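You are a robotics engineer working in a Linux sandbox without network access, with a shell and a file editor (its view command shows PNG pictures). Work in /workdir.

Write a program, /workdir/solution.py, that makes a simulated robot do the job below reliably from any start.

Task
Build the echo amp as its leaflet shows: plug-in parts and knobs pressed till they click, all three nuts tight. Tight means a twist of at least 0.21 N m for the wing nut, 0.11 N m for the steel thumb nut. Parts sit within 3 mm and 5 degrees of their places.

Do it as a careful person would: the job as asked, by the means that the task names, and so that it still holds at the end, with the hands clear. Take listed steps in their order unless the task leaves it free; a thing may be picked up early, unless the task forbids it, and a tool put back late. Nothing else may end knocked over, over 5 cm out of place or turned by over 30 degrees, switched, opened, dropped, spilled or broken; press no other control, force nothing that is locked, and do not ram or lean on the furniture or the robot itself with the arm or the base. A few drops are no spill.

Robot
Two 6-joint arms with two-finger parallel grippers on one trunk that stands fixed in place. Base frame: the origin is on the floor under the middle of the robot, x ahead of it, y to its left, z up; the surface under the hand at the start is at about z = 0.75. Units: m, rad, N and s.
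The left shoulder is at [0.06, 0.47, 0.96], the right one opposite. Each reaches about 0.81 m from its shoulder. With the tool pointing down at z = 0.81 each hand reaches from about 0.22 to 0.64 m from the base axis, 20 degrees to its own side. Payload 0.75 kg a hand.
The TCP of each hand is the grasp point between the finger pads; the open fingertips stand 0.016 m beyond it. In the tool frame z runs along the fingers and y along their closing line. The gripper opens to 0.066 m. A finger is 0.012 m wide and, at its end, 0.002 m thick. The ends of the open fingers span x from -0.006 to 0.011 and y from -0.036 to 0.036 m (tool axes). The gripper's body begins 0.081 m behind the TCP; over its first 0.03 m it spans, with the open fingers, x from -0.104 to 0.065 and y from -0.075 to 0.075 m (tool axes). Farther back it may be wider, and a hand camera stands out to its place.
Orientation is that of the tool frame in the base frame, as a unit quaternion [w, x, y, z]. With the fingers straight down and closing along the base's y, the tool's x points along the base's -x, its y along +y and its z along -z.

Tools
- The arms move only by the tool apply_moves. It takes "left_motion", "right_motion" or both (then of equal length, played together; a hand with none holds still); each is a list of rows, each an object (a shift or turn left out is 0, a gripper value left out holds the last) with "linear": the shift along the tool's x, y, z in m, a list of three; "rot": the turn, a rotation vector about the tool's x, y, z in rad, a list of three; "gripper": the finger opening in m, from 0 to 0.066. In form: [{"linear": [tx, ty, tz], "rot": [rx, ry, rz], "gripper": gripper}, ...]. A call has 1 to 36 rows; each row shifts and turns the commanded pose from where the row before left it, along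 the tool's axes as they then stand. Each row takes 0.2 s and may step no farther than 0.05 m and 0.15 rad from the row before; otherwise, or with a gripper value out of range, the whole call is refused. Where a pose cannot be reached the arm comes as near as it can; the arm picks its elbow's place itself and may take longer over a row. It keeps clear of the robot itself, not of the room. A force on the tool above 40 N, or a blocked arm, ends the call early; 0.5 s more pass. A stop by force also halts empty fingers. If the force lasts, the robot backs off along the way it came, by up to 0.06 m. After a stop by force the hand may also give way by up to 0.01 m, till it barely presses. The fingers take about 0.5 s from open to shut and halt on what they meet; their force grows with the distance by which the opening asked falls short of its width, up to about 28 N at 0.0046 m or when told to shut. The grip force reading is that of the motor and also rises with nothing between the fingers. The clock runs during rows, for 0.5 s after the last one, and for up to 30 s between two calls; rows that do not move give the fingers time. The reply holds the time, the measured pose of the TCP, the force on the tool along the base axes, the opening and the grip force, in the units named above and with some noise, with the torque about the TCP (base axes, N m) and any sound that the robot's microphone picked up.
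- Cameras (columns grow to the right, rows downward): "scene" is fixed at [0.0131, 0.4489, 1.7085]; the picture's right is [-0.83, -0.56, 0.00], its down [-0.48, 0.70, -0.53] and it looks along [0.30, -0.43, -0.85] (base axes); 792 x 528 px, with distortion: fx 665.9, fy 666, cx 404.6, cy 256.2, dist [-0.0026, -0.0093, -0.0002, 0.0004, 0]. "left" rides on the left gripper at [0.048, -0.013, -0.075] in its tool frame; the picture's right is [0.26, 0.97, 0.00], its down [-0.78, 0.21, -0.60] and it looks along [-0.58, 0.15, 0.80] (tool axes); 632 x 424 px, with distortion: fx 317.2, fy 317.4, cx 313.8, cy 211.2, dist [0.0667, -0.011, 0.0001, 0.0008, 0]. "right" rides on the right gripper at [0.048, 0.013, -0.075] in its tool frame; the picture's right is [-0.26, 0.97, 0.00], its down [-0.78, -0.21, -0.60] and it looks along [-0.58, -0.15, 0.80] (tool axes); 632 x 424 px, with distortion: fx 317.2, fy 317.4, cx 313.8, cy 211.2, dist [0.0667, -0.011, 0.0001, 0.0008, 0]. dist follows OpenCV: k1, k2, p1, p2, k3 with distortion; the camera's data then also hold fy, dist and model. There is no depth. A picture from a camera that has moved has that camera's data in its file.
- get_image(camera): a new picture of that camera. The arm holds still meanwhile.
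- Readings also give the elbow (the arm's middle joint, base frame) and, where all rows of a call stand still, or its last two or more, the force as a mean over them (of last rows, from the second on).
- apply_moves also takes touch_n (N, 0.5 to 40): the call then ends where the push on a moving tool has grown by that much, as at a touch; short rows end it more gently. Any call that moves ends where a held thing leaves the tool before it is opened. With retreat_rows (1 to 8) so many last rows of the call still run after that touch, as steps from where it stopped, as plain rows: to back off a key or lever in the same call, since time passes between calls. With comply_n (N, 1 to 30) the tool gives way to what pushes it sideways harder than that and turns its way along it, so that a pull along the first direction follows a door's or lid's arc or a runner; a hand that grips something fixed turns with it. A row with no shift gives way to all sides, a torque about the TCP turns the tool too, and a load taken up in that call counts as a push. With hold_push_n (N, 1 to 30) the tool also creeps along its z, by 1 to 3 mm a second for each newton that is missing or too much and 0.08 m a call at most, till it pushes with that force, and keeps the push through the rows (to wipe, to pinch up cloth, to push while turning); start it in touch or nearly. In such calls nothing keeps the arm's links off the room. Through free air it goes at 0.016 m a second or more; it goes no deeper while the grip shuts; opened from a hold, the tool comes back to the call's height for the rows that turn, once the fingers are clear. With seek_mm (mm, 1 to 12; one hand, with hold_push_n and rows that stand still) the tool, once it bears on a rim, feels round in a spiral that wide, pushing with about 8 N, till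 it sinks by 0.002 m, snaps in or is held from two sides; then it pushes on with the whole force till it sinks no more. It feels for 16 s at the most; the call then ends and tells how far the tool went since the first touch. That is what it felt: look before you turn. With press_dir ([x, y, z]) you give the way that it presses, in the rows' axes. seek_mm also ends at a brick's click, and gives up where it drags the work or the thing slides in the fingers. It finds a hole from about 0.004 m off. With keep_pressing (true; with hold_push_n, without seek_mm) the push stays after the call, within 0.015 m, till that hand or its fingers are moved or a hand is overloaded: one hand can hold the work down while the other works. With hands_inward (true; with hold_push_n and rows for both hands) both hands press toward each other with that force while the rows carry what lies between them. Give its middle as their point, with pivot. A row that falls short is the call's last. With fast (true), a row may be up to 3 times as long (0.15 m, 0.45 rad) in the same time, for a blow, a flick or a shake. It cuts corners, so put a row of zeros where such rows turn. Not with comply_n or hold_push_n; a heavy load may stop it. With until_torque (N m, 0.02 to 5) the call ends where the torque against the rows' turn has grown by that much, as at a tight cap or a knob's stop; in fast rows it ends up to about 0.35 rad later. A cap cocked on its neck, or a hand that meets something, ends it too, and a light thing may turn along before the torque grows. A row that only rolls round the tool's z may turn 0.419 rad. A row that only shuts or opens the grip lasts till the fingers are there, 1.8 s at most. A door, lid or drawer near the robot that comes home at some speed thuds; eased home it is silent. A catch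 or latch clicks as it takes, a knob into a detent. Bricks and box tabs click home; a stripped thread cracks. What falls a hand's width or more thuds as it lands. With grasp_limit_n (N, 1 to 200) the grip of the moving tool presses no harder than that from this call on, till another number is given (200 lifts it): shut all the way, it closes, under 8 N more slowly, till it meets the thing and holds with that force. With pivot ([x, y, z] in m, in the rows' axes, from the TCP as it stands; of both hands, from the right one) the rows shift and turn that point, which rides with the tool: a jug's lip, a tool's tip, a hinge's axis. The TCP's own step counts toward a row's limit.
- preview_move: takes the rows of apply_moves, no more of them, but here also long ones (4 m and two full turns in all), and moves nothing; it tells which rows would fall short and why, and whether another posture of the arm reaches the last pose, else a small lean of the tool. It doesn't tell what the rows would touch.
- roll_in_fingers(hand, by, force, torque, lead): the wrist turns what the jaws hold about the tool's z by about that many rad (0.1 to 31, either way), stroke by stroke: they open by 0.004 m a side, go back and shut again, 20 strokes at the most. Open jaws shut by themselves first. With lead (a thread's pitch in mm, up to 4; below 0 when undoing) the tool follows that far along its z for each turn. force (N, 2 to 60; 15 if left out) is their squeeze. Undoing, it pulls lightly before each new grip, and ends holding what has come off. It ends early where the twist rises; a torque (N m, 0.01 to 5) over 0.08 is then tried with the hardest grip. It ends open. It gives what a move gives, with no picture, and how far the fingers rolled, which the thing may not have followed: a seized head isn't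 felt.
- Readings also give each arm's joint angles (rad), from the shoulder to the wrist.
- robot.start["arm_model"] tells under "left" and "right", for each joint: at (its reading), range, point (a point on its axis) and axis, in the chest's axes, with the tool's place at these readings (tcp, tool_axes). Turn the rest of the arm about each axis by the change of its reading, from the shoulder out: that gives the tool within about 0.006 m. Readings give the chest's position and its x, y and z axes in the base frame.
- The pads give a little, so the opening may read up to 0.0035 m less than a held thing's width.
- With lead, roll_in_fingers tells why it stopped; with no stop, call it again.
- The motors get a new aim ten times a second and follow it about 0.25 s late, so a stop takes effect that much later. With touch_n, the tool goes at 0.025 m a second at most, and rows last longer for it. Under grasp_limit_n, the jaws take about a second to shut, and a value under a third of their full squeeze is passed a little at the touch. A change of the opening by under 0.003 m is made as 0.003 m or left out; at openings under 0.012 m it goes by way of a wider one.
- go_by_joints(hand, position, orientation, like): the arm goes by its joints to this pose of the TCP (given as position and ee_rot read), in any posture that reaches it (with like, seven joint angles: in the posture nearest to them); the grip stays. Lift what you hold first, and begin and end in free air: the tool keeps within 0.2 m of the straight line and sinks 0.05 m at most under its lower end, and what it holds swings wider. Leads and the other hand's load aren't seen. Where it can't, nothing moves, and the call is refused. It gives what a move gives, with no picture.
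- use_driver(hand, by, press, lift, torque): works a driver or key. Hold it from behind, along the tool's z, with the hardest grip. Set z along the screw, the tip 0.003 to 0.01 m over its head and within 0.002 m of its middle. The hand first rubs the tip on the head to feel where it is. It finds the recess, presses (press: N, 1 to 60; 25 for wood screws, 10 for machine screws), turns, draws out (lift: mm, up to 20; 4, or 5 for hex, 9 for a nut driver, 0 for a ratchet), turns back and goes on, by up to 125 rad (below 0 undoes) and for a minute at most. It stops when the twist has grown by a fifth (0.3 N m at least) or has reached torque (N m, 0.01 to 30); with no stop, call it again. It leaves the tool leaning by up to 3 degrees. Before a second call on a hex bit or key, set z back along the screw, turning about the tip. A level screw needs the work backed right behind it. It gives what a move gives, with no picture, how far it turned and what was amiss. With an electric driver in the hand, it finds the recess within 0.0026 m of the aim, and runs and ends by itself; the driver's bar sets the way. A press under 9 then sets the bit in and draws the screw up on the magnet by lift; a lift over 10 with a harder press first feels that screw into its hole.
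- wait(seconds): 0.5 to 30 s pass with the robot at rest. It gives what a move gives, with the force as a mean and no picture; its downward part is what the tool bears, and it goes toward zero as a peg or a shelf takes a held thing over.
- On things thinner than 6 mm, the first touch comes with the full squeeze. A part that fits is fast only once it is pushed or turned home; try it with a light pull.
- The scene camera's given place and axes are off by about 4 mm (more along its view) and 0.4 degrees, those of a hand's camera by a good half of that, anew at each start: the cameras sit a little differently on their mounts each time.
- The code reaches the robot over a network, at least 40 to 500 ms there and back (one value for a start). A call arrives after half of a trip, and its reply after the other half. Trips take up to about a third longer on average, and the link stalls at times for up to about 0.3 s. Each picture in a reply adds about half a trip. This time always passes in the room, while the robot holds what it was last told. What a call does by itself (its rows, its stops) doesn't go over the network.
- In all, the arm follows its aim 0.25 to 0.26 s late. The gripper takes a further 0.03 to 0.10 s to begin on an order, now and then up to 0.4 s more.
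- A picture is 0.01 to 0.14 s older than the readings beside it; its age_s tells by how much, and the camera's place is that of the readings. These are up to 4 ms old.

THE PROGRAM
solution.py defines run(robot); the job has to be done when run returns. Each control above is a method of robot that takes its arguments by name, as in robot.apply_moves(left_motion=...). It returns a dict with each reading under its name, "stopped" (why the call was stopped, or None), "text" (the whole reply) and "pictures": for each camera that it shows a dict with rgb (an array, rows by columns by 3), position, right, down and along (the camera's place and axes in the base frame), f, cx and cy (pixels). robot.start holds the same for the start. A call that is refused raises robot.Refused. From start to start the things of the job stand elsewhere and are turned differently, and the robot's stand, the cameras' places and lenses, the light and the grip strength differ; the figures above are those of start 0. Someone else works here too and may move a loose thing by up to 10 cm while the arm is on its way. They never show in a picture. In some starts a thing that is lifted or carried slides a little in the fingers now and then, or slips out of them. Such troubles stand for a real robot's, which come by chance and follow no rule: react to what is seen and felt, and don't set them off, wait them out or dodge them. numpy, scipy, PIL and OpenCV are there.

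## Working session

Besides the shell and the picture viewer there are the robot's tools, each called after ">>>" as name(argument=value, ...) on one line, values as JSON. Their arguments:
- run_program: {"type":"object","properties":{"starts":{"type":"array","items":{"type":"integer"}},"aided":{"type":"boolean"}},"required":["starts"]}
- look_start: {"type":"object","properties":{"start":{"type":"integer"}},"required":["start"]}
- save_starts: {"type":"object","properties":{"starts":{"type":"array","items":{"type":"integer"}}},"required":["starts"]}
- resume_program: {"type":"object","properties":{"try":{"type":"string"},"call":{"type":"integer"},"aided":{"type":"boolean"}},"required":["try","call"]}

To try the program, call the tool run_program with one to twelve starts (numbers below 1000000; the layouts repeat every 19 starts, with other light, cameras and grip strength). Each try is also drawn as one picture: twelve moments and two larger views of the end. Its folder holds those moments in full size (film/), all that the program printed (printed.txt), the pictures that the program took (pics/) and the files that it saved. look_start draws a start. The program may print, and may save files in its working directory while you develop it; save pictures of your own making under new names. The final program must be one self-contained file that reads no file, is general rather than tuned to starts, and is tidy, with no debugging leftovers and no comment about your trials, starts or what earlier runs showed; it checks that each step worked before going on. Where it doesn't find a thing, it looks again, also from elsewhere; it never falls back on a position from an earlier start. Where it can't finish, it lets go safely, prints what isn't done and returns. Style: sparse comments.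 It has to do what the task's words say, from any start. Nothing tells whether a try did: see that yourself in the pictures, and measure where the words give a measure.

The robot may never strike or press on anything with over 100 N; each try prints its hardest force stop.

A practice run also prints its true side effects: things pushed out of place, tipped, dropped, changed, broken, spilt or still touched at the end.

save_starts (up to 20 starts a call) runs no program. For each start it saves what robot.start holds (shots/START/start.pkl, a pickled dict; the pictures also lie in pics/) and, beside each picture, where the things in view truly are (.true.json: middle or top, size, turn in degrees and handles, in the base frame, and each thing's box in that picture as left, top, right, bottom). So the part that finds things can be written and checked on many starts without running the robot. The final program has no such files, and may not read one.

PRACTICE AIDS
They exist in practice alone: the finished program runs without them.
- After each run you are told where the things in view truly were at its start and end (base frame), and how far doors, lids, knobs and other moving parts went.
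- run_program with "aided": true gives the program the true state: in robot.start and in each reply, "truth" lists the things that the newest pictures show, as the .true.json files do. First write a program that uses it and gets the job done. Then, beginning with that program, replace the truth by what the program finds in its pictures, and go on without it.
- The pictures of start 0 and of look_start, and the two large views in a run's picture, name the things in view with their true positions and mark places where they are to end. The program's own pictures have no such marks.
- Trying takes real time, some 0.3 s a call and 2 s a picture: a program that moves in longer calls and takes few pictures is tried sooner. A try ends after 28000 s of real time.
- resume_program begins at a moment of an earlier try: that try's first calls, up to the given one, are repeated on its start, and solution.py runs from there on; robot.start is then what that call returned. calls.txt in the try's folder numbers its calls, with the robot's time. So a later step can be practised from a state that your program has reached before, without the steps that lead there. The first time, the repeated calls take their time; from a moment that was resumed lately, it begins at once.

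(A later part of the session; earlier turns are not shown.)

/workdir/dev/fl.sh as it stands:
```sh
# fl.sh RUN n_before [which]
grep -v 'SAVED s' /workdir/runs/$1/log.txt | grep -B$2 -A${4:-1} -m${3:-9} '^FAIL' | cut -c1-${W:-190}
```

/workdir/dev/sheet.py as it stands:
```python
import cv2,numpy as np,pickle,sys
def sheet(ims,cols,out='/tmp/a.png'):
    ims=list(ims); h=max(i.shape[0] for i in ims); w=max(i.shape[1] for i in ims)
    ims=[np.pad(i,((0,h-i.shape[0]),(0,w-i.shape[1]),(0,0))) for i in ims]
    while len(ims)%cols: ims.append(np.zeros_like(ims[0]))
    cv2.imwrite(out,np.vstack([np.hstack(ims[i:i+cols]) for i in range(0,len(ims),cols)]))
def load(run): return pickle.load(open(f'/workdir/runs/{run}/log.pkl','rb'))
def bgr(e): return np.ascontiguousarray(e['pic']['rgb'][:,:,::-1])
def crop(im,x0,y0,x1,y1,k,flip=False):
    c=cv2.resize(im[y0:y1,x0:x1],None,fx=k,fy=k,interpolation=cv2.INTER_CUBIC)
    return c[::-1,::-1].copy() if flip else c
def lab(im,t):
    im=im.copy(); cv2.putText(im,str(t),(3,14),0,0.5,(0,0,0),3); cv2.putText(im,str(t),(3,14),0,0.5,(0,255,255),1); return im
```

>>> run_program(starts=[109,76,77,78,84,86,87,89,91,93], aided=true)

```text
start 109: the program ran to its end; ended at 935 s after 617 calls; force stops 0; side effects: none; picture: runs/057_start109/film.png
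truly, at the start (base frame, m): amplifier chassis middle [0.418, 0.112, 0.786], turned 174.0 degrees; ring transformer middle [0.398, 0.256, 0.763], turned 147.0 degrees; clamp disc middle [0.379, 0.435, 0.754], turned -127.0 degrees; main board middle [0.573, -0.077, 0.764], turned -85.0 degrees; tone board middle [0.578, -0.334, 0.772], turned 173.0 degrees; amplifier hood middle [0.53, 0.376, 0.795], turned -93.0 degrees; wing nut middle [0.327, 0.318, 0.757], turned 43.0 degrees; capacitor middle [0.495, -0.197, 0.758], turned -7.0 degrees; capacitor middle [0.334, -0.04, 0.758], turned -130.0 degrees; heat sink middle [0.583, -0.2, 0.757], turned 21.0 degrees; relay middle [0.561, 0.103, 0.758], turned -9.0 degrees; blue player module middle [0.418, -0.043, 0.769], turned -87.0 degrees; red radio module middle [0.42, -0.088, 0.769], turned -87.0 degrees; flat fuse middle [0.455, -0.276, 0.753], turned 99.0 degrees; steel thumb nut middle [0.557, 0.05, 0.755], turned 179.0 degrees; steel thumb nut middle [0.442, -0.338, 0.755], turned 119.0 degrees
truly, at the end (base frame, m): amplifier chassis middle [0.41, 0.121, 0.786], turned 175.0 degrees; ring transformer middle [0.499, 0.206, 0.777], turned -19.0 degrees; clamp disc middle [0.379, 0.435, 0.754], turned -127.0 degrees; main board middle [0.573, -0.077, 0.764], turned -85.0 degrees; tone board middle [0.578, -0.334, 0.772], turned 173.0 degrees; amplifier hood middle [0.53, 0.376, 0.795], turned -93.0 degrees; wing nut middle [0.327, 0.318, 0.757], turned 43.0 degrees; capacitor middle [0.495, -0.197, 0.758], turned -7.0 degrees; capacitor middle [0.334, -0.04, 0.758], turned -130.0 degrees; heat sink middle [0.583, -0.2, 0.757], turned 21.0 degrees; blue player module middle [0.418, -0.043, 0.769], turned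 -87.0 degrees; red radio module middle [0.42, -0.088, 0.769], turned -87.0 degrees; flat fuse middle [0.455, -0.276, 0.753], turned 99.0 degrees; steel thumb nut middle [0.442, -0.338, 0.755], turned 119.0 degrees; amplifier knob middle [0.398, 0.541, 0.758], turned 1.0 degrees; amplifier knob middle [0.358, 0.577, 0.758], turned 162.0 degrees
#97 v4 s2 stopped in row 6 (left hand): the held thing left the t [call:1023 < follow:1041 < steer:1822 < t]
#220 v4 s2 no ring transformer is in sight [pick:2319 < fill:2327 < work:2364]
#343 v4 s2 no ring transformer is in sight [pick:2319 < fill:2327 < work:2364]
#466 v4 s2 no ring transformer is in sight [pick:2319 < fill:2327 < work:2364]
#612 v7 s2 no ring transformer is in sight [pick:2319 < fill:2327 < work:2364]
undone 19 wall 14 cpu 175

start 76: the program ran to its end; ended at 1798 s after 1589 calls; force stops 0; side effects: none; picture: runs/057_start76/film.png
truly, at the start (base frame, m): amplifier chassis middle [0.466, -0.03, 0.786], turned -88.0 degrees; ring transformer middle [0.346, 0.15, 0.763], turned -51.0 degrees; clamp disc middle [0.307, -0.032, 0.754], turned -39.0 degrees; main board middle [0.513, -0.228, 0.764], turned -90.0 degrees; tone board middle [0.512, -0.314, 0.772], turned 0.0 degrees; amplifier hood middle [0.488, 0.214, 0.795], turned 89.0 degrees; wing nut middle [0.394, 0.392, 0.757], turned -120.0 degrees; capacitor middle [0.454, -0.504, 0.758], turned 93.0 degrees; capacitor middle [0.373, -0.202, 0.758], turned 28.0 degrees; heat sink middle [0.578, -0.266, 0.757], turned -21.0 degrees; relay middle [0.313, -0.348, 0.758], turned 6.0 degrees; blue player module middle [0.311, -0.207, 0.769], turned -108.0 degrees; red radio module middle [0.297, -0.25, 0.769], turned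 -108.0 degrees; flat fuse middle [0.597, -0.384, 0.753], turned 28.0 degrees; steel thumb nut middle [0.325, -0.513, 0.755], turned -107.0 degrees; steel thumb nut middle [0.387, -0.346, 0.755], turned -18.0 degrees
truly, at the end (base frame, m): amplifier chassis middle [0.319, 0.013, 0.786], turned -84.0 degrees; amplifier hood middle [0.319, 0.013, 0.802], turned -84.0 degrees; steel thumb nut middle [0.312, -0.077, 0.816], turned 102.0 degrees; steel thumb nut middle [0.294, 0.099, 0.816], turned 52.0 degrees; amplifier knob middle [0.271, 0.027, 0.821], turned -33.0 degrees; amplifier knob middle [0.279, -0.048, 0.821], turned 101.0 degrees; amplifier knob middle [0.267, 0.065, 0.821], turned -102.0 degrees; amplifier knob middle [0.275, -0.011, 0.821], turned -72.0 degrees; short white lead middle [0.313, -0.585, 0.752]; short white lead middle [0.395, -0.585, 0.752]; short white lead middle [0.477, -0.585, 0.752]; narrow white plug middle [0.334, -0.671, 0.753], turned 93.0 degrees; wide white plug middle [0.292, -0.672, 0.754], turned -90.0 degrees; wide white plug middle [0.374, -0.672, 0.754], turned -90.0 degrees; narrow white plug middle [0.416, -0.671, 0.753], turned 93.0 degrees; module holder middle [0.294, -0.254, 0.754], turned -109.0 degrees
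#1467 v184 s20 no way to bring the knob to its place [plan:2032 < lift:2066 < fetch:2084 < ins]
undone 0 wall 22 cpu 121

start 77: the program ran to its end; ended at 2107 s after 1681 calls; force stops 1, the hardest at 40 N; side effects: none; picture: runs/057_start77/film.png
truly, at the start (base frame, m): amplifier chassis middle [0.47, 0.07, 0.786], turned -94.0 degrees; ring transformer middle [0.318, 0.172, 0.763], turned 83.0 degrees; clamp disc middle [0.32, 0.277, 0.754], turned 170.0 degrees; main board middle [0.489, -0.134, 0.764], turned -92.0 degrees; tone board middle [0.402, -0.305, 0.772], turned -1.0 degrees; amplifier hood middle [0.47, 0.344, 0.795], turned -95.0 degrees; wing nut middle [0.282, 0.361, 0.757], turned 53.0 degrees; capacitor middle [0.503, -0.407, 0.758], turned -17.0 degrees; capacitor middle [0.415, -0.365, 0.758], turned 134.0 degrees; heat sink middle [0.313, -0.241, 0.757], turned 54.0 degrees; relay middle [0.59, -0.277, 0.758], turned 67.0 degrees; blue player module middle [0.367, -0.086, 0.769], turned -91.0 degrees; red radio module middle [0.366, -0.131, 0.769], turned -91.0 degrees; flat fuse middle [0.62, -0.206, 0.753], turned 120.0 degrees; steel thumb nut middle [0.284, -0.419, 0.755], turned 71.0 degrees; steel thumb nut middle [0.318, 0.031, 0.755], turned 78.0 degrees
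truly, at the end (base frame, m): amplifier chassis middle [0.312, 0.067, 0.786], turned -90.0 degrees; amplifier hood middle [0.313, 0.066, 0.802], turned -90.0 degrees; steel thumb nut middle [0.296, -0.021, 0.816], turned -119.0 degrees; steel thumb nut middle [0.296, 0.155, 0.816], turned -38.0 degrees; amplifier knob middle [0.266, 0.087, 0.821], turned -179.0 degrees; amplifier knob middle [0.266, 0.125, 0.821], turned 47.0 degrees; amplifier knob middle [0.265, 0.011, 0.821], turned 89.0 degrees; amplifier knob middle [0.266, 0.049, 0.821], turned -6.0 degrees; short white lead middle [0.313, -0.485, 0.752]; short white lead middle [0.395, -0.485, 0.752]; narrow white plug middle [0.334, -0.571, 0.753], turned 93.0 degrees; wide white plug middle [0.374, -0.572, 0.754], turned -90.0 degrees; wide white plug middle [0.292, -0.572, 0.754], turned -90.0 degrees; narrow white plug middle [0.416, -0.571, 0.753], turned 93.0 degrees; short white lead middle [0.477, -0.485, 0.752]; wide white plug middle [0.456, -0.572, 0.754], turned -90.0 degrees

undone 0 wall 23 cpu 116

start 78: the program ran to its end; ended at 2265 s after 1594 calls; force stops 0; side effects: none; picture: runs/057_start78/film.png
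truly, at the start (base frame, m): amplifier chassis middle [0.477, 0.076, 0.786], turned -91.0 degrees; ring transformer middle [0.308, 0.159, 0.763], turned 76.0 degrees; clamp disc middle [0.375, 0.258, 0.754], turned -113.0 degrees; main board middle [0.491, -0.127, 0.764], turned -86.0 degrees; tone board middle [0.326, -0.288, 0.772], turned 88.0 degrees; amplifier hood middle [0.446, 0.42, 0.795], turned 94.0 degrees; wing nut middle [0.465, 0.25, 0.757], turned 121.0 degrees; capacitor middle [0.558, -0.266, 0.758], turned -174.0 degrees; capacitor middle [0.285, -0.352, 0.758], turned 50.0 degrees; heat sink middle [0.432, -0.284, 0.757], turned -163.0 degrees; relay middle [0.544, -0.333, 0.758], turned 80.0 degrees; blue player module middle [0.295, -0.086, 0.769], turned -86.0 degrees; red radio module middle [0.299, -0.131, 0.769], turned -86.0 degrees; flat fuse middle [0.311, 0.031, 0.753], turned -166.0 degrees; steel thumb nut middle [0.35, -0.403, 0.755], turned -132.0 degrees; steel thumb nut middle [0.662, -0.366, 0.755], turned 173.0 degrees
truly, at the end (base frame, m): amplifier chassis middle [0.322, 0.064, 0.786], turned -88.0 degrees; amplifier hood middle [0.323, 0.063, 0.802], turned -88.0 degrees; steel thumb nut middle [0.309, -0.025, 0.816], turned -90.0 degrees; steel thumb nut middle [0.303, 0.151, 0.816], turned -179.0 degrees; amplifier knob middle [0.277, 0.006, 0.821], turned 89.0 degrees; amplifier knob middle [0.276, 0.044, 0.821], turned -138.0 degrees; amplifier knob middle [0.274, 0.12, 0.821], turned -71.0 degrees; amplifier knob middle [0.275, 0.082, 0.821], turned -30.0 degrees; short white lead middle [0.313, -0.485, 0.752]; short white lead middle [0.395, -0.485, 0.752]; narrow white plug middle [0.334, -0.571, 0.753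], turned 93.0 degrees; wide white plug middle [0.292, -0.572, 0.754], turned -90.0 degrees; wide white plug middle [0.374, -0.572, 0.754], turned -90.0 degrees; narrow white plug middle [0.416, -0.571, 0.753], turned 93.0 degrees; short white lead middle [0.477, -0.485, 0.752]; wide white plug middle [0.456, -0.572, 0.754], turned -90.0 degrees

undone 0 wall 23 cpu 109

start 84: the program ran to its end; ended at 2028 s after 1625 calls; force stops 0; side effects: none; picture: runs/057_start84/film.png
truly, at the start (base frame, m): amplifier chassis middle [0.463, 0.06, 0.786], turned -88.0 degrees; ring transformer middle [0.308, 0.196, 0.763], turned -31.0 degrees; clamp disc middle [0.302, 0.328, 0.754], turned -61.0 degrees; main board middle [0.489, -0.137, 0.764], turned -89.0 degrees; tone board middle [0.61, -0.268, 0.772], turned 113.0 degrees; amplifier hood middle [0.483, 0.333, 0.795], turned -90.0 degrees; wing nut middle [0.376, 0.361, 0.757], turned 14.0 degrees; capacitor middle [0.325, -0.363, 0.758], turned 49.0 degrees; capacitor middle [0.378, -0.299, 0.758], turned -107.0 degrees; heat sink middle [0.395, -0.38, 0.757], turned 96.0 degrees; relay middle [0.485, -0.244, 0.758], turned -154.0 degrees; blue player module middle [0.342, -0.133, 0.769], turned -101.0 degrees; red radio module middle [0.333, -0.177, 0.769], turned -101.0 degrees; flat fuse middle [0.529, -0.256, 0.753], turned -120.0 degrees; steel thumb nut middle [0.407, -0.076, 0.755], turned 117.0 degrees; steel thumb nut middle [0.526, -0.326, 0.755], turned 55.0 degrees
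truly, at the end (base frame, m): amplifier chassis middle [0.313, 0.031, 0.786], turned -84.0 degrees; amplifier hood middle [0.313, 0.031, 0.802], turned -83.0 degrees; steel thumb nut middle [0.287, 0.117, 0.816], turned -155.0 degrees; steel thumb nut middle [0.307, -0.058, 0.816], turned -96.0 degrees; amplifier knob middle [0.27, 0.007, 0.821], turned 18.0 degrees; amplifier knob middle [0.274, -0.03, 0.821], turned 11.0 degrees; amplifier knob middle [0.261, 0.083, 0.821], turned -99.0 degrees; amplifier knob middle [0.265, 0.045, 0.821], turned -11.0 degrees; short white lead middle [0.313, -0.485, 0.752]; short white lead middle [0.395, -0.485, 0.752]; narrow white plug middle [0.334, -0.571, 0.753], turned 93.0 degrees; wide white plug middle [0.292, -0.571, 0.754], turned -90.0 degrees; wide white plug middle [0.374, -0.571, 0.754], turned -90.0 degrees; narrow white plug middle [0.416, -0.571, 0.753], turned 93.0 degrees; short white lead middle [0.477, -0.485, 0.752]; wide white plug middle [0.456, -0.571, 0.754], turned -90.0 degrees
#926 v119 s14 the hood is not where it was [lose:1567 < check:1878 < take:1881 < lif]
undone 0 wall 23 cpu 125

start 86: the program ran to its end; ended at 1304 s after 707 calls; force stops 0; side effects: am tone on the floor; picture: runs/057_start86/film.png
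truly, at the start (base frame, m): amplifier chassis middle [0.447, 0.032, 0.786], turned -80.0 degrees; ring transformer middle [0.311, 0.087, 0.763], turned 99.0 degrees; clamp disc middle [0.59, 0.309, 0.754], turned 168.0 degrees; main board middle [0.501, -0.203, 0.764], turned -92.0 degrees; tone board middle [0.58, -0.314, 0.772], turned -7.0 degrees; amplifier hood middle [0.44, 0.267, 0.795], turned -87.0 degrees; wing nut middle [0.303, 0.178, 0.757], turned -149.0 degrees; capacitor middle [0.543, -0.363, 0.758], turned -84.0 degrees; capacitor middle [0.628, -0.433, 0.758], turned 117.0 degrees; heat sink middle [0.462, -0.331, 0.757], turned 156.0 degrees; relay middle [0.325, -0.398, 0.758], turned 126.0 degrees; blue player module middle [0.357, -0.15, 0.769], turned -76.0 degrees; red radio module middle [0.368, -0.193, 0.769], turned -76.0 degrees; flat fuse middle [0.285, -0.066, 0.753], turned -26.0 degrees; steel thumb nut middle [0.404, -0.341, 0.755], turned 81.0 degrees; steel thumb nut middle [0.273, -0.243, 0.755], turned -88.0 degrees
truly, at the end (base frame, m): amplifier chassis middle [0.341, 0.012, 0.786], turned -75.0 degrees; ring transformer middle [0.354, 0.079, 0.77], turned 129.0 degrees; clamp disc middle [0.354, 0.079, 0.787], turned 57.0 degrees; main board middle [0.501, -0.203, 0.764], turned -92.0 degrees; tone board middle [0.381, -0.057, 0.022], turned -151.0 degrees; amplifier hood middle [0.44, 0.267, 0.795], turned -87.0 degrees; wing nut middle [0.354, 0.08, 0.798], turned -142.0 degrees; capacitor middle [0.543, -0.363, 0.758], turned -84.0 degrees; capacitor middle [0.628, -0.433, 0.758], turned 117.0 degrees; heat sink middle [0.462, -0.331, 0.757], turned 156.0 degrees; relay middle [0.325, -0.398, 0.758], turned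 126.0 degrees; blue player module middle [0.357, -0.15, 0.769], turned -76.0 degrees; red radio module middle [0.368, -0.193, 0.769], turned -76.0 degrees; flat fuse middle [0.294, -0.179, 0.753], turned 105.0 degrees; steel thumb nut middle [0.404, -0.341, 0.755], turned 81.0 degrees; steel thumb nut middle [0.273, -0.243, 0.755], turned -88.0 degrees
#448 v47 s5 the tone board is not in the fingers as it was [check_grip:1902 < enter:2105 < insert:21]
#513 v47 s5 no tone board is in sight [pick:2319 < fill:2327 < work:2364]
#576 v47 s5 no tone board is in sight [pick:2319 < fill:2327 < work:2364]
#639 v47 s5 no tone board is in sight [pick:2319 < fill:2327 < work:2364]
#702 v47 s5 no tone board is in sight [pick:2319 < fill:2327 < work:2364]
undone 16 wall 16 cpu 172

start 87: the program ran to its end; ended at 2137 s after 1755 calls; force stops 0; side effects: none; picture: runs/057_start87/film.png
truly, at the start (base frame, m): amplifier chassis middle [0.466, -0.017, 0.786], turned -84.0 degrees; ring transformer middle [0.306, -0.095, 0.763], turned -137.0 degrees; clamp disc middle [0.594, 0.312, 0.754], turned 58.0 degrees; main board middle [0.497, -0.23, 0.764], turned -99.0 degrees; tone board middle [0.369, -0.499, 0.779], turned -81.0 degrees; amplifier hood middle [0.467, 0.222, 0.795], turned -94.0 degrees; wing nut middle [0.291, 0.156, 0.757], turned 104.0 degrees; capacitor middle [0.316, -0.248, 0.758], turned 11.0 degrees; capacitor middle [0.554, -0.395, 0.758], turned -13.0 degrees; heat sink middle [0.285, -0.189, 0.757], turned -131.0 degrees; relay middle [0.298, -0.337, 0.758], turned 45.0 degrees; blue player module middle [0.377, -0.171, 0.769], turned -89.0 degrees; red radio module middle [0.377, -0.216, 0.769], turned -89.0 degrees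; flat fuse middle [0.429, -0.148, 0.753], turned 180.0 degrees; steel thumb nut middle [0.557, -0.313, 0.755], turned -174.0 degrees; amplifier knob middle [0.64, 0.233, 0.758], turned -40.0 degrees
truly, at the end (base frame, m): amplifier chassis middle [0.323, 0.007, 0.786], turned -88.0 degrees; amplifier hood middle [0.324, 0.008, 0.802], turned -88.0 degrees; steel thumb nut middle [0.304, 0.095, 0.816], turned 158.0 degrees; steel thumb nut middle [0.311, -0.081, 0.816], turned 57.0 degrees; amplifier knob middle [0.28, -0.052, 0.821], turned 171.0 degrees; amplifier knob middle [0.275, 0.062, 0.821], turned 110.0 degrees; amplifier knob middle [0.277, 0.024, 0.821], turned 63.0 degrees; amplifier knob middle [0.278, -0.014, 0.821], turned -153.0 degrees; short white lead middle [0.313, -0.585, 0.752]; short white lead middle [0.395, -0.585, 0.752]; short white lead middle [0.477, -0.585, 0.752]; narrow white plug middle [0.334, -0.671, 0.753], turned 93.0 degrees; wide white plug middle [0.292, -0.671, 0.754], turned -90.0 degrees; wide white plug middle [0.374, -0.672, 0.754], turned -90.0 degrees; narrow white plug middle [0.416, -0.671, 0.753], turned 93.0 degrees; wide white plug middle [0.456, -0.671, 0.754], turned -90.0 degrees
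#1284 v159 s16 no thumb nut is in sight [pick:2319 < fill:2327 < work:2364]
#1662 v198 s20 the knob is not where it was [lose:1567 < check:1878 < take:1881 < lif]
undone 0 wall 24 cpu 148

start 89: the program ran to its end; ended at 2148 s after 1719 calls; force stops 0; side effects: none; picture: runs/057_start89/film.png
truly, at the start (base frame, m): amplifier chassis middle [0.432, -0.029, 0.786], turned -178.0 degrees; ring transformer middle [0.302, 0.287, 0.763], turned 158.0 degrees; clamp disc middle [0.628, 0.172, 0.754], turned 178.0 degrees; main board middle [0.505, -0.315, 0.764], turned -85.0 degrees; tone board middle [0.433, -0.162, 0.772], turned 156.0 degrees; amplifier hood middle [0.473, 0.177, 0.795], turned -90.0 degrees; wing nut middle [0.291, 0.129, 0.757], turned -148.0 degrees; capacitor middle [0.604, -0.393, 0.758], turned 72.0 degrees; capacitor middle [0.355, -0.443, 0.758], turned 174.0 degrees; heat sink middle [0.545, -0.432, 0.757], turned 9.0 degrees; relay middle [0.291, -0.165, 0.758], turned -107.0 degrees; blue player module middle [0.286, -0.259, 0.769], turned -71.0 degrees; red radio module middle [0.301, -0.302, 0.769], turned -71.0 degrees; flat fuse middle [0.306, -0.4, 0.753], turned 68.0 degrees; steel thumb nut middle [0.469, -0.417, 0.755], turned 81.0 degrees; steel thumb nut middle [0.488, -0.551, 0.755], turned -117.0 degrees
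truly, at the end (base frame, m): amplifier chassis middle [0.356, -0.076, 0.786], turned 179.0 degrees; amplifier hood middle [0.355, -0.076, 0.802], turned 179.0 degrees; steel thumb nut middle [0.268, -0.059, 0.816], turned -80.0 degrees; steel thumb nut middle [0.444, -0.061, 0.816], turned 128.0 degrees; amplifier knob middle [0.299, -0.029, 0.821], turned 95.0 degrees; amplifier knob middle [0.375, -0.03, 0.821], turned 98.0 degrees; amplifier knob middle [0.413, -0.03, 0.821], turned -135.0 degrees; amplifier knob middle [0.337, -0.029, 0.821], turned 120.0 degrees; short white lead middle [0.313, -0.635, 0.752]; short white lead middle [0.395, -0.635, 0.752]; module holder middle [0.298, -0.303, 0.754], turned -71.0 degrees; narrow board rest middle [0.433, -0.298, 0.755], turned -90.0 degrees; short white lead middle [0.477, -0.635, 0.752]; wide board rest middle [0.505, -0.315, 0.755], turned -85.0 degrees; narrow white plug middle [0.334, -0.721, 0.753], turned 93.0 degrees; wide white plug middle [0.374, -0.721, 0.754], turned -90.0 degrees
#200 v18 s3 stopped in row 32 (left hand): the held thing left the  [call:1023 < follow:1041 < steer:1822 < t]
undone 0 wall 24 cpu 127

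start 91: the program ran to its end; ended at 1659 s after 1199 calls; force stops 0; side effects: none; picture: runs/057_start91/film.png
truly, at the start (base frame, m): amplifier chassis middle [0.424, -0.052, 0.786], turned 87.0 degrees; ring transformer middle [0.334, 0.144, 0.763], turned 13.0 degrees; clamp disc middle [0.297, -0.076, 0.754], turned -146.0 degrees; main board middle [0.504, -0.266, 0.764], turned -92.0 degrees; tone board middle [0.366, -0.479, 0.772], turned 90.0 degrees; amplifier hood middle [0.46, 0.178, 0.795], turned -86.0 degrees; wing nut middle [0.432, 0.346, 0.757], turned 133.0 degrees; capacitor middle [0.518, -0.44, 0.758], turned -159.0 degrees; capacitor middle [0.391, -0.204, 0.758], turned -141.0 degrees; heat sink middle [0.314, -0.541, 0.757], turned 81.0 degrees; relay middle [0.593, -0.434, 0.758], turned 101.0 degrees; blue player module middle [0.362, -0.264, 0.769], turned -104.0 degrees; red radio module middle [0.352, -0.308, 0.769], turned -104.0 degrees; flat fuse middle [0.474, -0.403, 0.753], turned -59.0 degrees; steel thumb nut middle [0.442, -0.455, 0.755], turned -155.0 degrees; steel thumb nut middle [0.278, -0.387, 0.755], turned 114.0 degrees
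truly, at the end (base frame, m): amplifier chassis middle [0.328, -0.048, 0.786], turned 85.0 degrees; amplifier hood middle [0.332, -0.041, 0.815], turned 85.0 degrees; steel thumb nut middle [0.442, -0.455, 0.755], turned -155.0 degrees; steel thumb nut middle [0.278, -0.387, 0.755], turned 114.0 degrees; amplifier knob middle [0.517, 0.328, 0.758], turned 178.0 degrees; amplifier knob middle [0.275, 0.331, 0.758], turned 0.0 degrees; amplifier knob middle [0.35, 0.213, 0.758], turned 90.0 degrees; short white lead middle [0.313, -0.635, 0.752]; short white lead middle [0.395, -0.635, 0.752]; module holder middle [0.35, -0.308, 0.754], turned -104.0 degrees; short white lead middle [0.477, -0.635, 0.752]; narrow board rest middle [0.433, -0.298, 0.755], turned -90.0 degrees; narrow white plug middle [0.334, -0.721, 0.753], turned 93.0 degrees; wide white plug middle [0.374, -0.722, 0.754], turned -90.0 degrees; narrow white plug middle [0.416, -0.721, 0.753], turned 93.0 degrees; wide white plug middle [0.456, -0.722, 0.754], turned -90.0 degrees
#226 v21 s4 the wing nut is not where it was [lose:1567 < check:1878 < take:1881 < lif]
#933 v109 s14 the hood is not seated [fill:2344 < work:2364]
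#999 v110 s14 the amp is not where it was [lift:2071 < fetch:2084 < insert:2146 < f]
#1064 v111 s14 the amp is not where it was [lift:2071 < fetch:2084 < insert:2146 < f]
#1129 v112 s14 the amp is not where it was [lift:2071 < fetch:2084 < insert:2146 < f]
#1194 v113 s14 the amp is not where it was [lift:2071 < fetch:2084 < insert:2146 < f]
undone 7 wall 18 cpu 135

start 93: the program ran to its end; ended at 2247 s after 1654 calls; force stops 0; side effects: none; picture: runs/057_start93/film.png
truly, at the start (base frame, m): amplifier chassis middle [0.454, -0.015, 0.786], turned -101.0 degrees; ring transformer middle [0.31, 0.021, 0.763], turned 6.0 degrees; clamp disc middle [0.469, 0.393, 0.754], turned 159.0 degrees; main board middle [0.497, -0.221, 0.764], turned -103.0 degrees; tone board middle [0.363, -0.296, 0.772], turned 171.0 degrees; amplifier hood middle [0.461, 0.237, 0.795], turned -86.0 degrees; wing nut middle [0.632, 0.268, 0.757], turned 142.0 degrees; capacitor middle [0.425, -0.478, 0.758], turned -10.0 degrees; capacitor middle [0.616, -0.305, 0.758], turned -45.0 degrees; heat sink middle [0.347, -0.4, 0.757], turned 133.0 degrees; relay middle [0.569, -0.284, 0.758], turned 109.0 degrees; blue player module middle [0.312, -0.104, 0.769], turned -108.0 degrees; red radio module middle [0.299, -0.146, 0.769], turned -108.0 degrees; flat fuse middle [0.342, -0.516, 0.753], turned 71.0 degrees; steel thumb nut middle [0.596, -0.357, 0.755], turned -53.0 degrees; steel thumb nut middle [0.533, -0.363, 0.755], turned -48.0 degrees
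truly, at the end (base frame, m): amplifier chassis middle [0.42, 0.02, 0.786], turned -92.0 degrees; amplifier hood middle [0.42, 0.02, 0.802], turned -92.0 degrees; steel thumb nut middle [0.407, 0.108, 0.816], turned 58.0 degrees; steel thumb nut middle [0.401, -0.068, 0.816], turned 148.0 degrees; amplifier knob middle [0.374, 0.002, 0.821], turned -169.0 degrees; amplifier knob middle [0.376, 0.078, 0.821], turned -103.0 degrees; amplifier knob middle [0.375, 0.04, 0.821], turned -30.0 degrees; amplifier knob middle [0.373, -0.036, 0.821], turned 147.0 degrees; short white lead middle [0.313, -0.585, 0.752]; short white lead middle [0.395, -0.585, 0.752]; short white lead middle [0.477, -0.585, 0.752]; narrow white plug middle [0.334, -0.671, 0.753], turned 93.0 degrees; wide white plug middle [0.374, -0.672, 0.754], turned -90.0 degrees; wide white plug middle [0.292, -0.672, 0.754], turned -90.0 degrees; narrow white plug middle [0.416, -0.671, 0.753], turned 93.0 degrees; wide white plug middle [0.456, -0.672, 0.754], turned -90.0 degrees

undone 0 wall 24 cpu 123
```

```bash
cd /workdir/dev; W=170 bash fl.sh 057_start109 10 2 6; echo; echo ======; W=170 bash fl.sh 057_start86 22 1 6;  echo; echo ======; grep -A32 "===== 14" ../runs/057_start91/log.txt | cut -c1-170 | head -50
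```

```text
   haul left [-10.  19.  -0.] [-0.1  0.1 -0. ] 7.8
  v1 l|chass 0.88/190 0.5 0.9
   haul left [ 1.  4. -0.] [-0.   0.1 -1. ] 7.8
  v2 l|chass 0.92/541 0.5 0.2
   berth [0. 0. 0.] 13.4 []
===== 2 ring transformer
PLAN ring transformer left grip 0 56 tilt 0 at [397. 257. 750.] stop None cost 0.0 0.0s
  v3 l|ring  0.92/111 0.6 0.5
    #97 ap t=152.7 stopped in row 6 (left hand): the held thing left the tool; the commanded pose is now the  []

FAIL Stopped('stopped in row 6 (left hand): the held thing left the tool; the commanded pose is now the measured one') call:1023 < follow:1041 < steer:1822 < travel:1808 
SAVED f1 call 97 t 152.7
Setback: stopped in row 6 (left hand): the held thing left the tool; the commanded pose is now the measured one.
   unconfirmed knob [True, False, False, False]
|ring 0.35 0.35 0.08|knob 1.03* 0.68 0.67 0.67 0.66 0.46|ring 0.35 0.35 0.08   unconfirmed ring transformer [False, False, False, False]
   unconfirmed knob [False, False, False, False]
|ring 0.43 0.43 0.17 0.10|knob 1.06* 0.70 0.67 0.67 0.58 0.48|ring 0.43 0.43 0.17 0.10   unconfirmed ring transformer [False, False, False, False]

   berth [0. 0. 0.] 18.1 []
===== 2 ring transformer

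FAIL Failed('no ring transformer is in sight') pick:2319 < fill:2327 < work:2364
SAVED f2 call 220 t 349.6
Setback: no ring transformer is in sight.
|ring 0.39 0.39 0.10|ring 0.39 0.39 0.10|ring 0.35 0.35 0.09|ring 0.35 0.35 0.09
   berth [0. 0. 0.] 18.1 []
===== 2 ring transformer


======
   stroke 8 [0.1 1.3] 0.089 [-4.  6. -3. -1. -5. -2.  2.] 0.0 T z800.0 y111
  v35 l|chass 0.92/497 0.7 0.4|wing  0.83/81 0.2 0.5
  v36 l|chass 0.84/250 0.5 0.0|wing  0.85/86 0.1 0.3
   stroke 9 [0.2 0.8] 0.089 [ 1. -3.  6. -8.  7.  2.  3.] 0.0 T z799.0 y-68
  v37 l|chass 0.64/390 1.2 0.8|wing  0.77/76 0.8 0.9
  v38 l|chass 0.84/245 1.4 0.1|wing  0.82/82 0.1 0.4
   stroke 10 [ 0.4 -0.2] 0.089 [-3.  1.  0.  0.  2. -1. -0.] 0.0 T z799.0 y114
  v39 l|chass 0.64/360 2.0 0.8|wing  0.78/74 1.2 0.2
  v40 l|chass 0.85/263 1.8 0.5|wing  0.73/64 0.2 0.2
   stroke 11 [ 0.5 -0.9] 0.089 [ 3. -1. -3.  1.  4. -9.  6.] 0.0 T z798.0 y-64
  v41 l|chass 0.72/212 1.9 0.1|wing  NO 0.54/54 0.0 0.0
  v42 l|chass 0.88/255 0.1 0.0|wing  NO 0.42/44 0.0 0.0
   stroke 12 [0. 0.] 0.089 [15.  8. 24. 29. 31.] 0.5 T z798.0 y-126
  v43 l|chass 0.97/163 0.4 0.1|wing  NO 0.38/38 0.0 0.0
  v44 l|chass 0.76/210 0.3 0.0|wing  NO 0.55/52 0.0 0.0
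   stroke 13 [0. 0.] 0.089 [40.] 1.0 T z798.0 y-142
===== 5 tone board
PLAN tone board right grip 0 13.5 tilt 0 at [ 577. -314.  751.] stop None cost 0.0 0.0s
  v45 r|chass 0.93/562 0.7 0.2
   tight tone board [ 0.3 -0.3 -0.1]
  v46 r|tone  0.58/116 9.5 1.3

FAIL Failed('the tone board is not in the fingers as it was') check_grip:1902 < enter:2105 < insert:2148 < fill:2332 < work:2364
SAVED f1 call 448 t 758.8
Setback: the tone board is not in the fingers as it was.
    #451 go t=763.0  ['heard: thud, thud']
|tone 0.25 0.18 0.12|tone 0.25 0.14 0.12|tone 0.25 0.14 0.12   unconfirmed tone board [False, False]
===== 5 tone board


======
===== 14 hood
PLAN hood left grip 1 9 tilt 8 at [460. 179. 750.] stop None cost 0.6 0.0s
  v104 l|main  0.87/521 0.1 0.1|chass 0.90/243 0.1 0.0|tone  0.89/309 0.2 0.0
  v105 l|hood 0.93/71 1.2 0.6
  v106 l|hood 0.75/62 10.0 1.0
  v107 l|hood 0.74/61 0.3 0.1
   enter 0 2 [ 1.04 18.98] [ 2.36 12.2 ] [0. 0. 0.] [  5.7 -10.4  10.7]
   press 3 [ 0.2 -3.  16.9] -2.0 
   seat [3.73 7.47]
  v108 l|tone  NO 0.51/18 0.0 0.0|hood 1.00/159 15.9 5.1
   left True [ 6.35 13.41]

FAIL Failed('the hood is not seated') fill:2344 < work:2364
SAVED f2 call 933 t 1281.8
Setback: the hood is not seated.
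   unconfirmed main board [False, False, False, False]
SAVED s14_2 call 997 t 1375.8
===== 14 hood
PLAN hood right grip 0 9 tilt 5 at [337. -40. 770.] stop None cost 0.0 0.0s
  v109 r

FAIL Failed('the amp is not where it was') lift:2071 < fetch:2084 < insert:2146 < fill:2332 < work:2364
SAVED f3 call 999 t 1377.7
Setback: the amp is not where it was.
   unconfirmed main board [False, False]
SAVED s14_3 call 1062 t 1467.3
===== 14 hood
PLAN hood right grip 0 9 tilt 5 at [337. -40. 770.] stop None cost 0.0 0.0s
  v110 r

FAIL Failed('the amp is not where it was') lift:2071 < fetch:2084 < insert:2146 < fill:2332 < work:2364
SAVED f4 call 1064 t 1469.4
Setback: the amp is not where it was.
   unconfirmed main board [False, False]
SAVED s14_4 call 1127 t 1556.0
===== 14 hood
PLAN hood right grip 0 9 tilt 5 at [337. -40. 770.] stop None cost 0.0 0.0s
  v111 r

FAIL Failed('the amp is not where it was') lift:2071 < fetch:2084 < insert:2146 < fill:2332 < work:2364
SAVED f5 call 1129 t 1557.9
Setback: the amp is not where it was.
   unconfirmed main board [False, False, False]
SAVED s14_5 call 1192 t 1649.0
===== 14 hood
PLAN hood right grip 0 9 tilt 5 at [337. -40. 770.] stop None cost 0.0 0.0s
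  v112 r

FAIL Failed('the amp is not where it was') lift:2071 < fetch:2084 < insert:2146 < fill:2332 < work:2364
SAVED f6 call 1194 t 1651.1
```

```bash
cd /workdir/dev; cat show.py jl.py; for s in 76 77 78 84 86 87 89 91 93 109; do echo "== $s"; grep -h "^    #" ../runs/057_start$s/log.txt | grep -v "heard: snap'\]$" | cut -c1-200 | head -8; done
```

```text
import sys;sys.path.insert(0,'/workdir/dev')
from devkit import *
from sheet import sheet,lab
def run_dir(n): return sorted(glob.glob(f'/workdir/runs/{int(n):03d}_*'))[0] if str(n).isdigit() else glob.glob(f'/workdir/runs/{n}*')[0]
def load_view(run,i):
    e=pickle.load(open(f'{run_dir(run)}/views/{i:03d}.pkl','rb'))
    tool=inverse(e['camera'])@e['tool']
    v=View(e['pic'],e['camera'],[(FINGER_COVERS[s],tool@pose((0,s*e['gap']/2,0))) for s in(-1,1)])
    return e,v
def overlay(e,v,k=1.,box=None,dots=True):
    im=cv2.resize(np.clip(v.rgb*v.gain,0,255).astype(np.uint8)[:,:,::-1],None,fx=k,fy=k,interpolation=cv2.INTER_CUBIC).copy()
    bodies=[(KINDS[n].shape,T) for n,T,_ in e['things']]
    if dots:
        for i,(s,T) in enumerate(bodies):
            if not v.shows(apply(T,s.middle),s.radius): continue
            l,t,sure=v.edges(s,T,bodies[:i]+bodies[i+1:],3000)
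            if len(l):
                for p in v.project(apply(T,l)): cv2.circle(im,tuple(((p+.5)*k-.5).round().astype(int)),1 if k>2.9 else 0,(255,0,255),-1)
        for s in(-1,1):
            for p in v.project(apply(e['tool']@pose((0,s*e['gap']/2,0)),FINGERS[s].edges[:,:3])): cv2.circle(im,tuple(((p+.5)*k-.5).round().astype(int)),0,(255,255,0),-1)
    if box is not None: im=im[int(box[1]*k):int(box[3]*k),int(box[0]*k):int(box[2]*k)]
    return im[::-1,::-1].copy()
if __name__=='__main__':
    a=sys.argv[1:];run=a[0];mode=a[1];ids=[int(x) for x in a[2:]]
    k,box,cols={'f':(.78,None,3),'F':(1.18,None,2),'c':(2,(190,30,440,250),3),'C':(3,(190,30,440,250),2),'s':(1.5,(190,30,440,250),4)}[mode[0]]
    sheet([lab(overlay(*load_view(run,i),k,box,'n' not in mode),i) for i in ids],cols)
import sys;sys.path.insert(0,'/workdir/dev')
from show import *
def jlog(run):
    out=[]
    with open(run_dir(run)+'/joints.log','rb') as f:
        while True:
            try: out.append(pickle.load(f))
            except EOFError: return out
if __name__=='__main__':
    L=jlog(sys.argv[1]);a,b=float(sys.argv[2]),float(sys.argv[3])
    for e in L:
        if a<=e['t']<=b: print(e['t'],e['hand'][0],e['control'][:2],apply(e['T'],PINCH).round(1),'tilt',round(180-tilt_of(e['T'])/DEG),'gap',round(e['gap'],1),'F',e['F'].round(),'lag',((e['aim']-e['q'])*1e3).round().astype(int),e['held'] or '',e['stop'] or '')
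== 76
== 77
    #600 go t=746.9  ['heard: pop']
    #665 ap t=820.9 stopped in row 1 (right hand): the force on the tool passed its limit at 40 N (the reading []
== 78
== 84
== 86
    #451 go t=763.0  ['heard: thud, thud']
== 87
    #446 ap t=546.0  ["left hand out of reach, approached as far as the arm can: row 1 (row 1: the arm can't take that pose from this posture; short by 0.0 m and 0.052 rad)"]
== 89
    #200 ap t=294.7 stopped in row 32 (left hand): the held thing left the tool; the commanded pose is now the []
== 91
== 93
== 109
    #97 ap t=152.7 stopped in row 6 (left hand): the held thing left the tool; the commanded pose is now the  []
```

```bash
cd /workdir/dev; python3 show.py 057_start91 F 105 106 107 108; cp /tmp/a.png /tmp/b.png; python3 show.py 057_start86 F 46 47; python3 jl.py 057_start86 745 768 | cut -c1-150; python3 jl.py 057_start91 1255 1283 | cut -c1-150
```

```text
746.0 r go [ 557.1 -311.   776.9] tilt 3 gap 24.0 F [ 6.  2. -6.] lag [  0 -40  -9  -4  -2   5]  
747.2 r go [ 558.4 -312.   766.9] tilt 0 gap 24.0 F [0. 0. 3.] lag [-2 -7 -1  7 -7 -4]  
748.4 r go [ 558.6 -311.9  760.3] tilt 0 gap 24.0 F [0. 1. 3.] lag [-2 -7 -1  6 -5 -4]  
749.8 r ap [ 558.4 -311.9  759.6] tilt 0 gap 13.0 F [-8. -2.  4.] lag [-2 -8 -1  6 -4 -4]  
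751.1 r go [ 556.8 -311.9  776.6] tilt 0 gap 14.3 F [ 2.  0. -7.] lag [  0 -40 -10  -1  -1   3] tone board 
758.8 r ap [286.5  14.7 828.4] tilt 1 gap 4.4 F [-0.  2.  4.] lag [ -2  -3 -10  -1   1   3] tone board 
760.4 r ap [286.3  14.7 828.2] tilt 1 gap 14.5 F [1. 3. 1.] lag [ -2  -3 -10  -1   1   3]  
761.7 r go [286.2  15.2 866.6] tilt 1 gap 14.5 F [ 0.  3. -6.] lag [  0 -36 -15  -1   6   0]  
763.0 r go [285.8  14.5 871.6] tilt 2 gap 14.5 F [ 1.  2. -7.] lag [ -1 -36 -19  -1   8  -1]  
1262.6 l ap [366.   67.6 966.9] tilt 2 gap 9.2 F [ 13. -16.  -1.] lag [  1 -45   1  -5  -7  -2] hood 
1269.1 l ap [322.7 -46.2 914.3] tilt 8 gap 9.2 F [-10.  18.  -7.] lag [  1  -7 -29   2   9  -5] hood 
1270.5 l go [325.6 -40.2 872.3] tilt 10 gap 9.2 F [ 12. -21.  -6.] lag [  0 -53   0  -2  -7   2] hood 
1271.4 l go [324.1 -39.3 860.8] tilt 9 gap 9.2 F [ 1. -3.  1.] lag [ -1 -14  -3   1  -2  -3] hood 
1272.7 l go [324.3 -37.1 869.3] tilt 9 gap 9.2 F [  2.  -5. -11.] lag [  3 -50 -15  -9   0   4] hood 
1273.6 l go [323.7 -38.1 862.1] tilt 8 gap 9.2 F [ 1. -2.  0.] lag [  0 -13  -2   0  -6   1] hood 
1274.5 l go [324.3 -36.7 868.7] tilt 9 gap 9.2 F [ 2. -4. -9.] lag [  3 -48 -21  -8   6   2] hood 
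1275.4 l go [324.1 -37.8 862.6] tilt 8 gap 9.2 F [ 0. -1.  1.] lag [ -2 -14   1   5 -10  -1] hood 
1276.3 l go [324.1 -39.1 857.9] tilt 9 gap 9.2 F [ 0. -2.  3.] lag [ -1 -10   5   3 -11   2] hood 
1277.2 l go [322.7 -39.  855.6] tilt 9 gap 9.2 F [  6. -10.  11.] lag [ 3 -1  1  7  5  4] hood 
1278.0 l go [323.1 -40.3 852.6] tilt 9 gap 9.7 F [-0. -1. 17.] lag [ 4 17  0  5  1  6] hood 
1278.9 l go [323.2 -40.  850.6] tilt 9 gap 9.5 F [ 0. -3. 17.] lag [ 4 20 10 10  5  3] hood 
1279.8 l go [322.9 -39.9 850.7] tilt 9 gap 9.2 F [-0.  1.  1.] lag [  1 -18  -8  -2  -1   2] hood 
1280.9 l ap [322.8 -40.8 850.6] tilt 9 gap 27.3 F [ 4. -8.  1.] lag [  1 -18  -8   1   3   2]  
1281.8 l go [323.4 -39.9 883.3] tilt 9 gap 27.3 F [ 1. -3. -6.] lag [  0 -42  -7   3  -2   0]  Traceback (most recent call last):
  File "/workdir/dev/show.py", line 26, in <module>
    sheet([lab(overlay(*load_view(run,i),k,box,'n' not in mode),i) for i in ids],cols)
                        ~~~~~~~~~^^^^^^^
  File "/workdir/dev/show.py", line 6, in load_view
    e=pickle.load(open(f'{run_dir(run)}/views/{i:03d}.pkl','rb'))
                  ~~~~^^^^^^^^^^^^^^^^^^^^^^^^^^^^^^^^^^^^^^^^^^
FileNotFoundError: [Errno 2] No such file or directory: '/workdir/runs/057_start86/views/047.pkl'
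```

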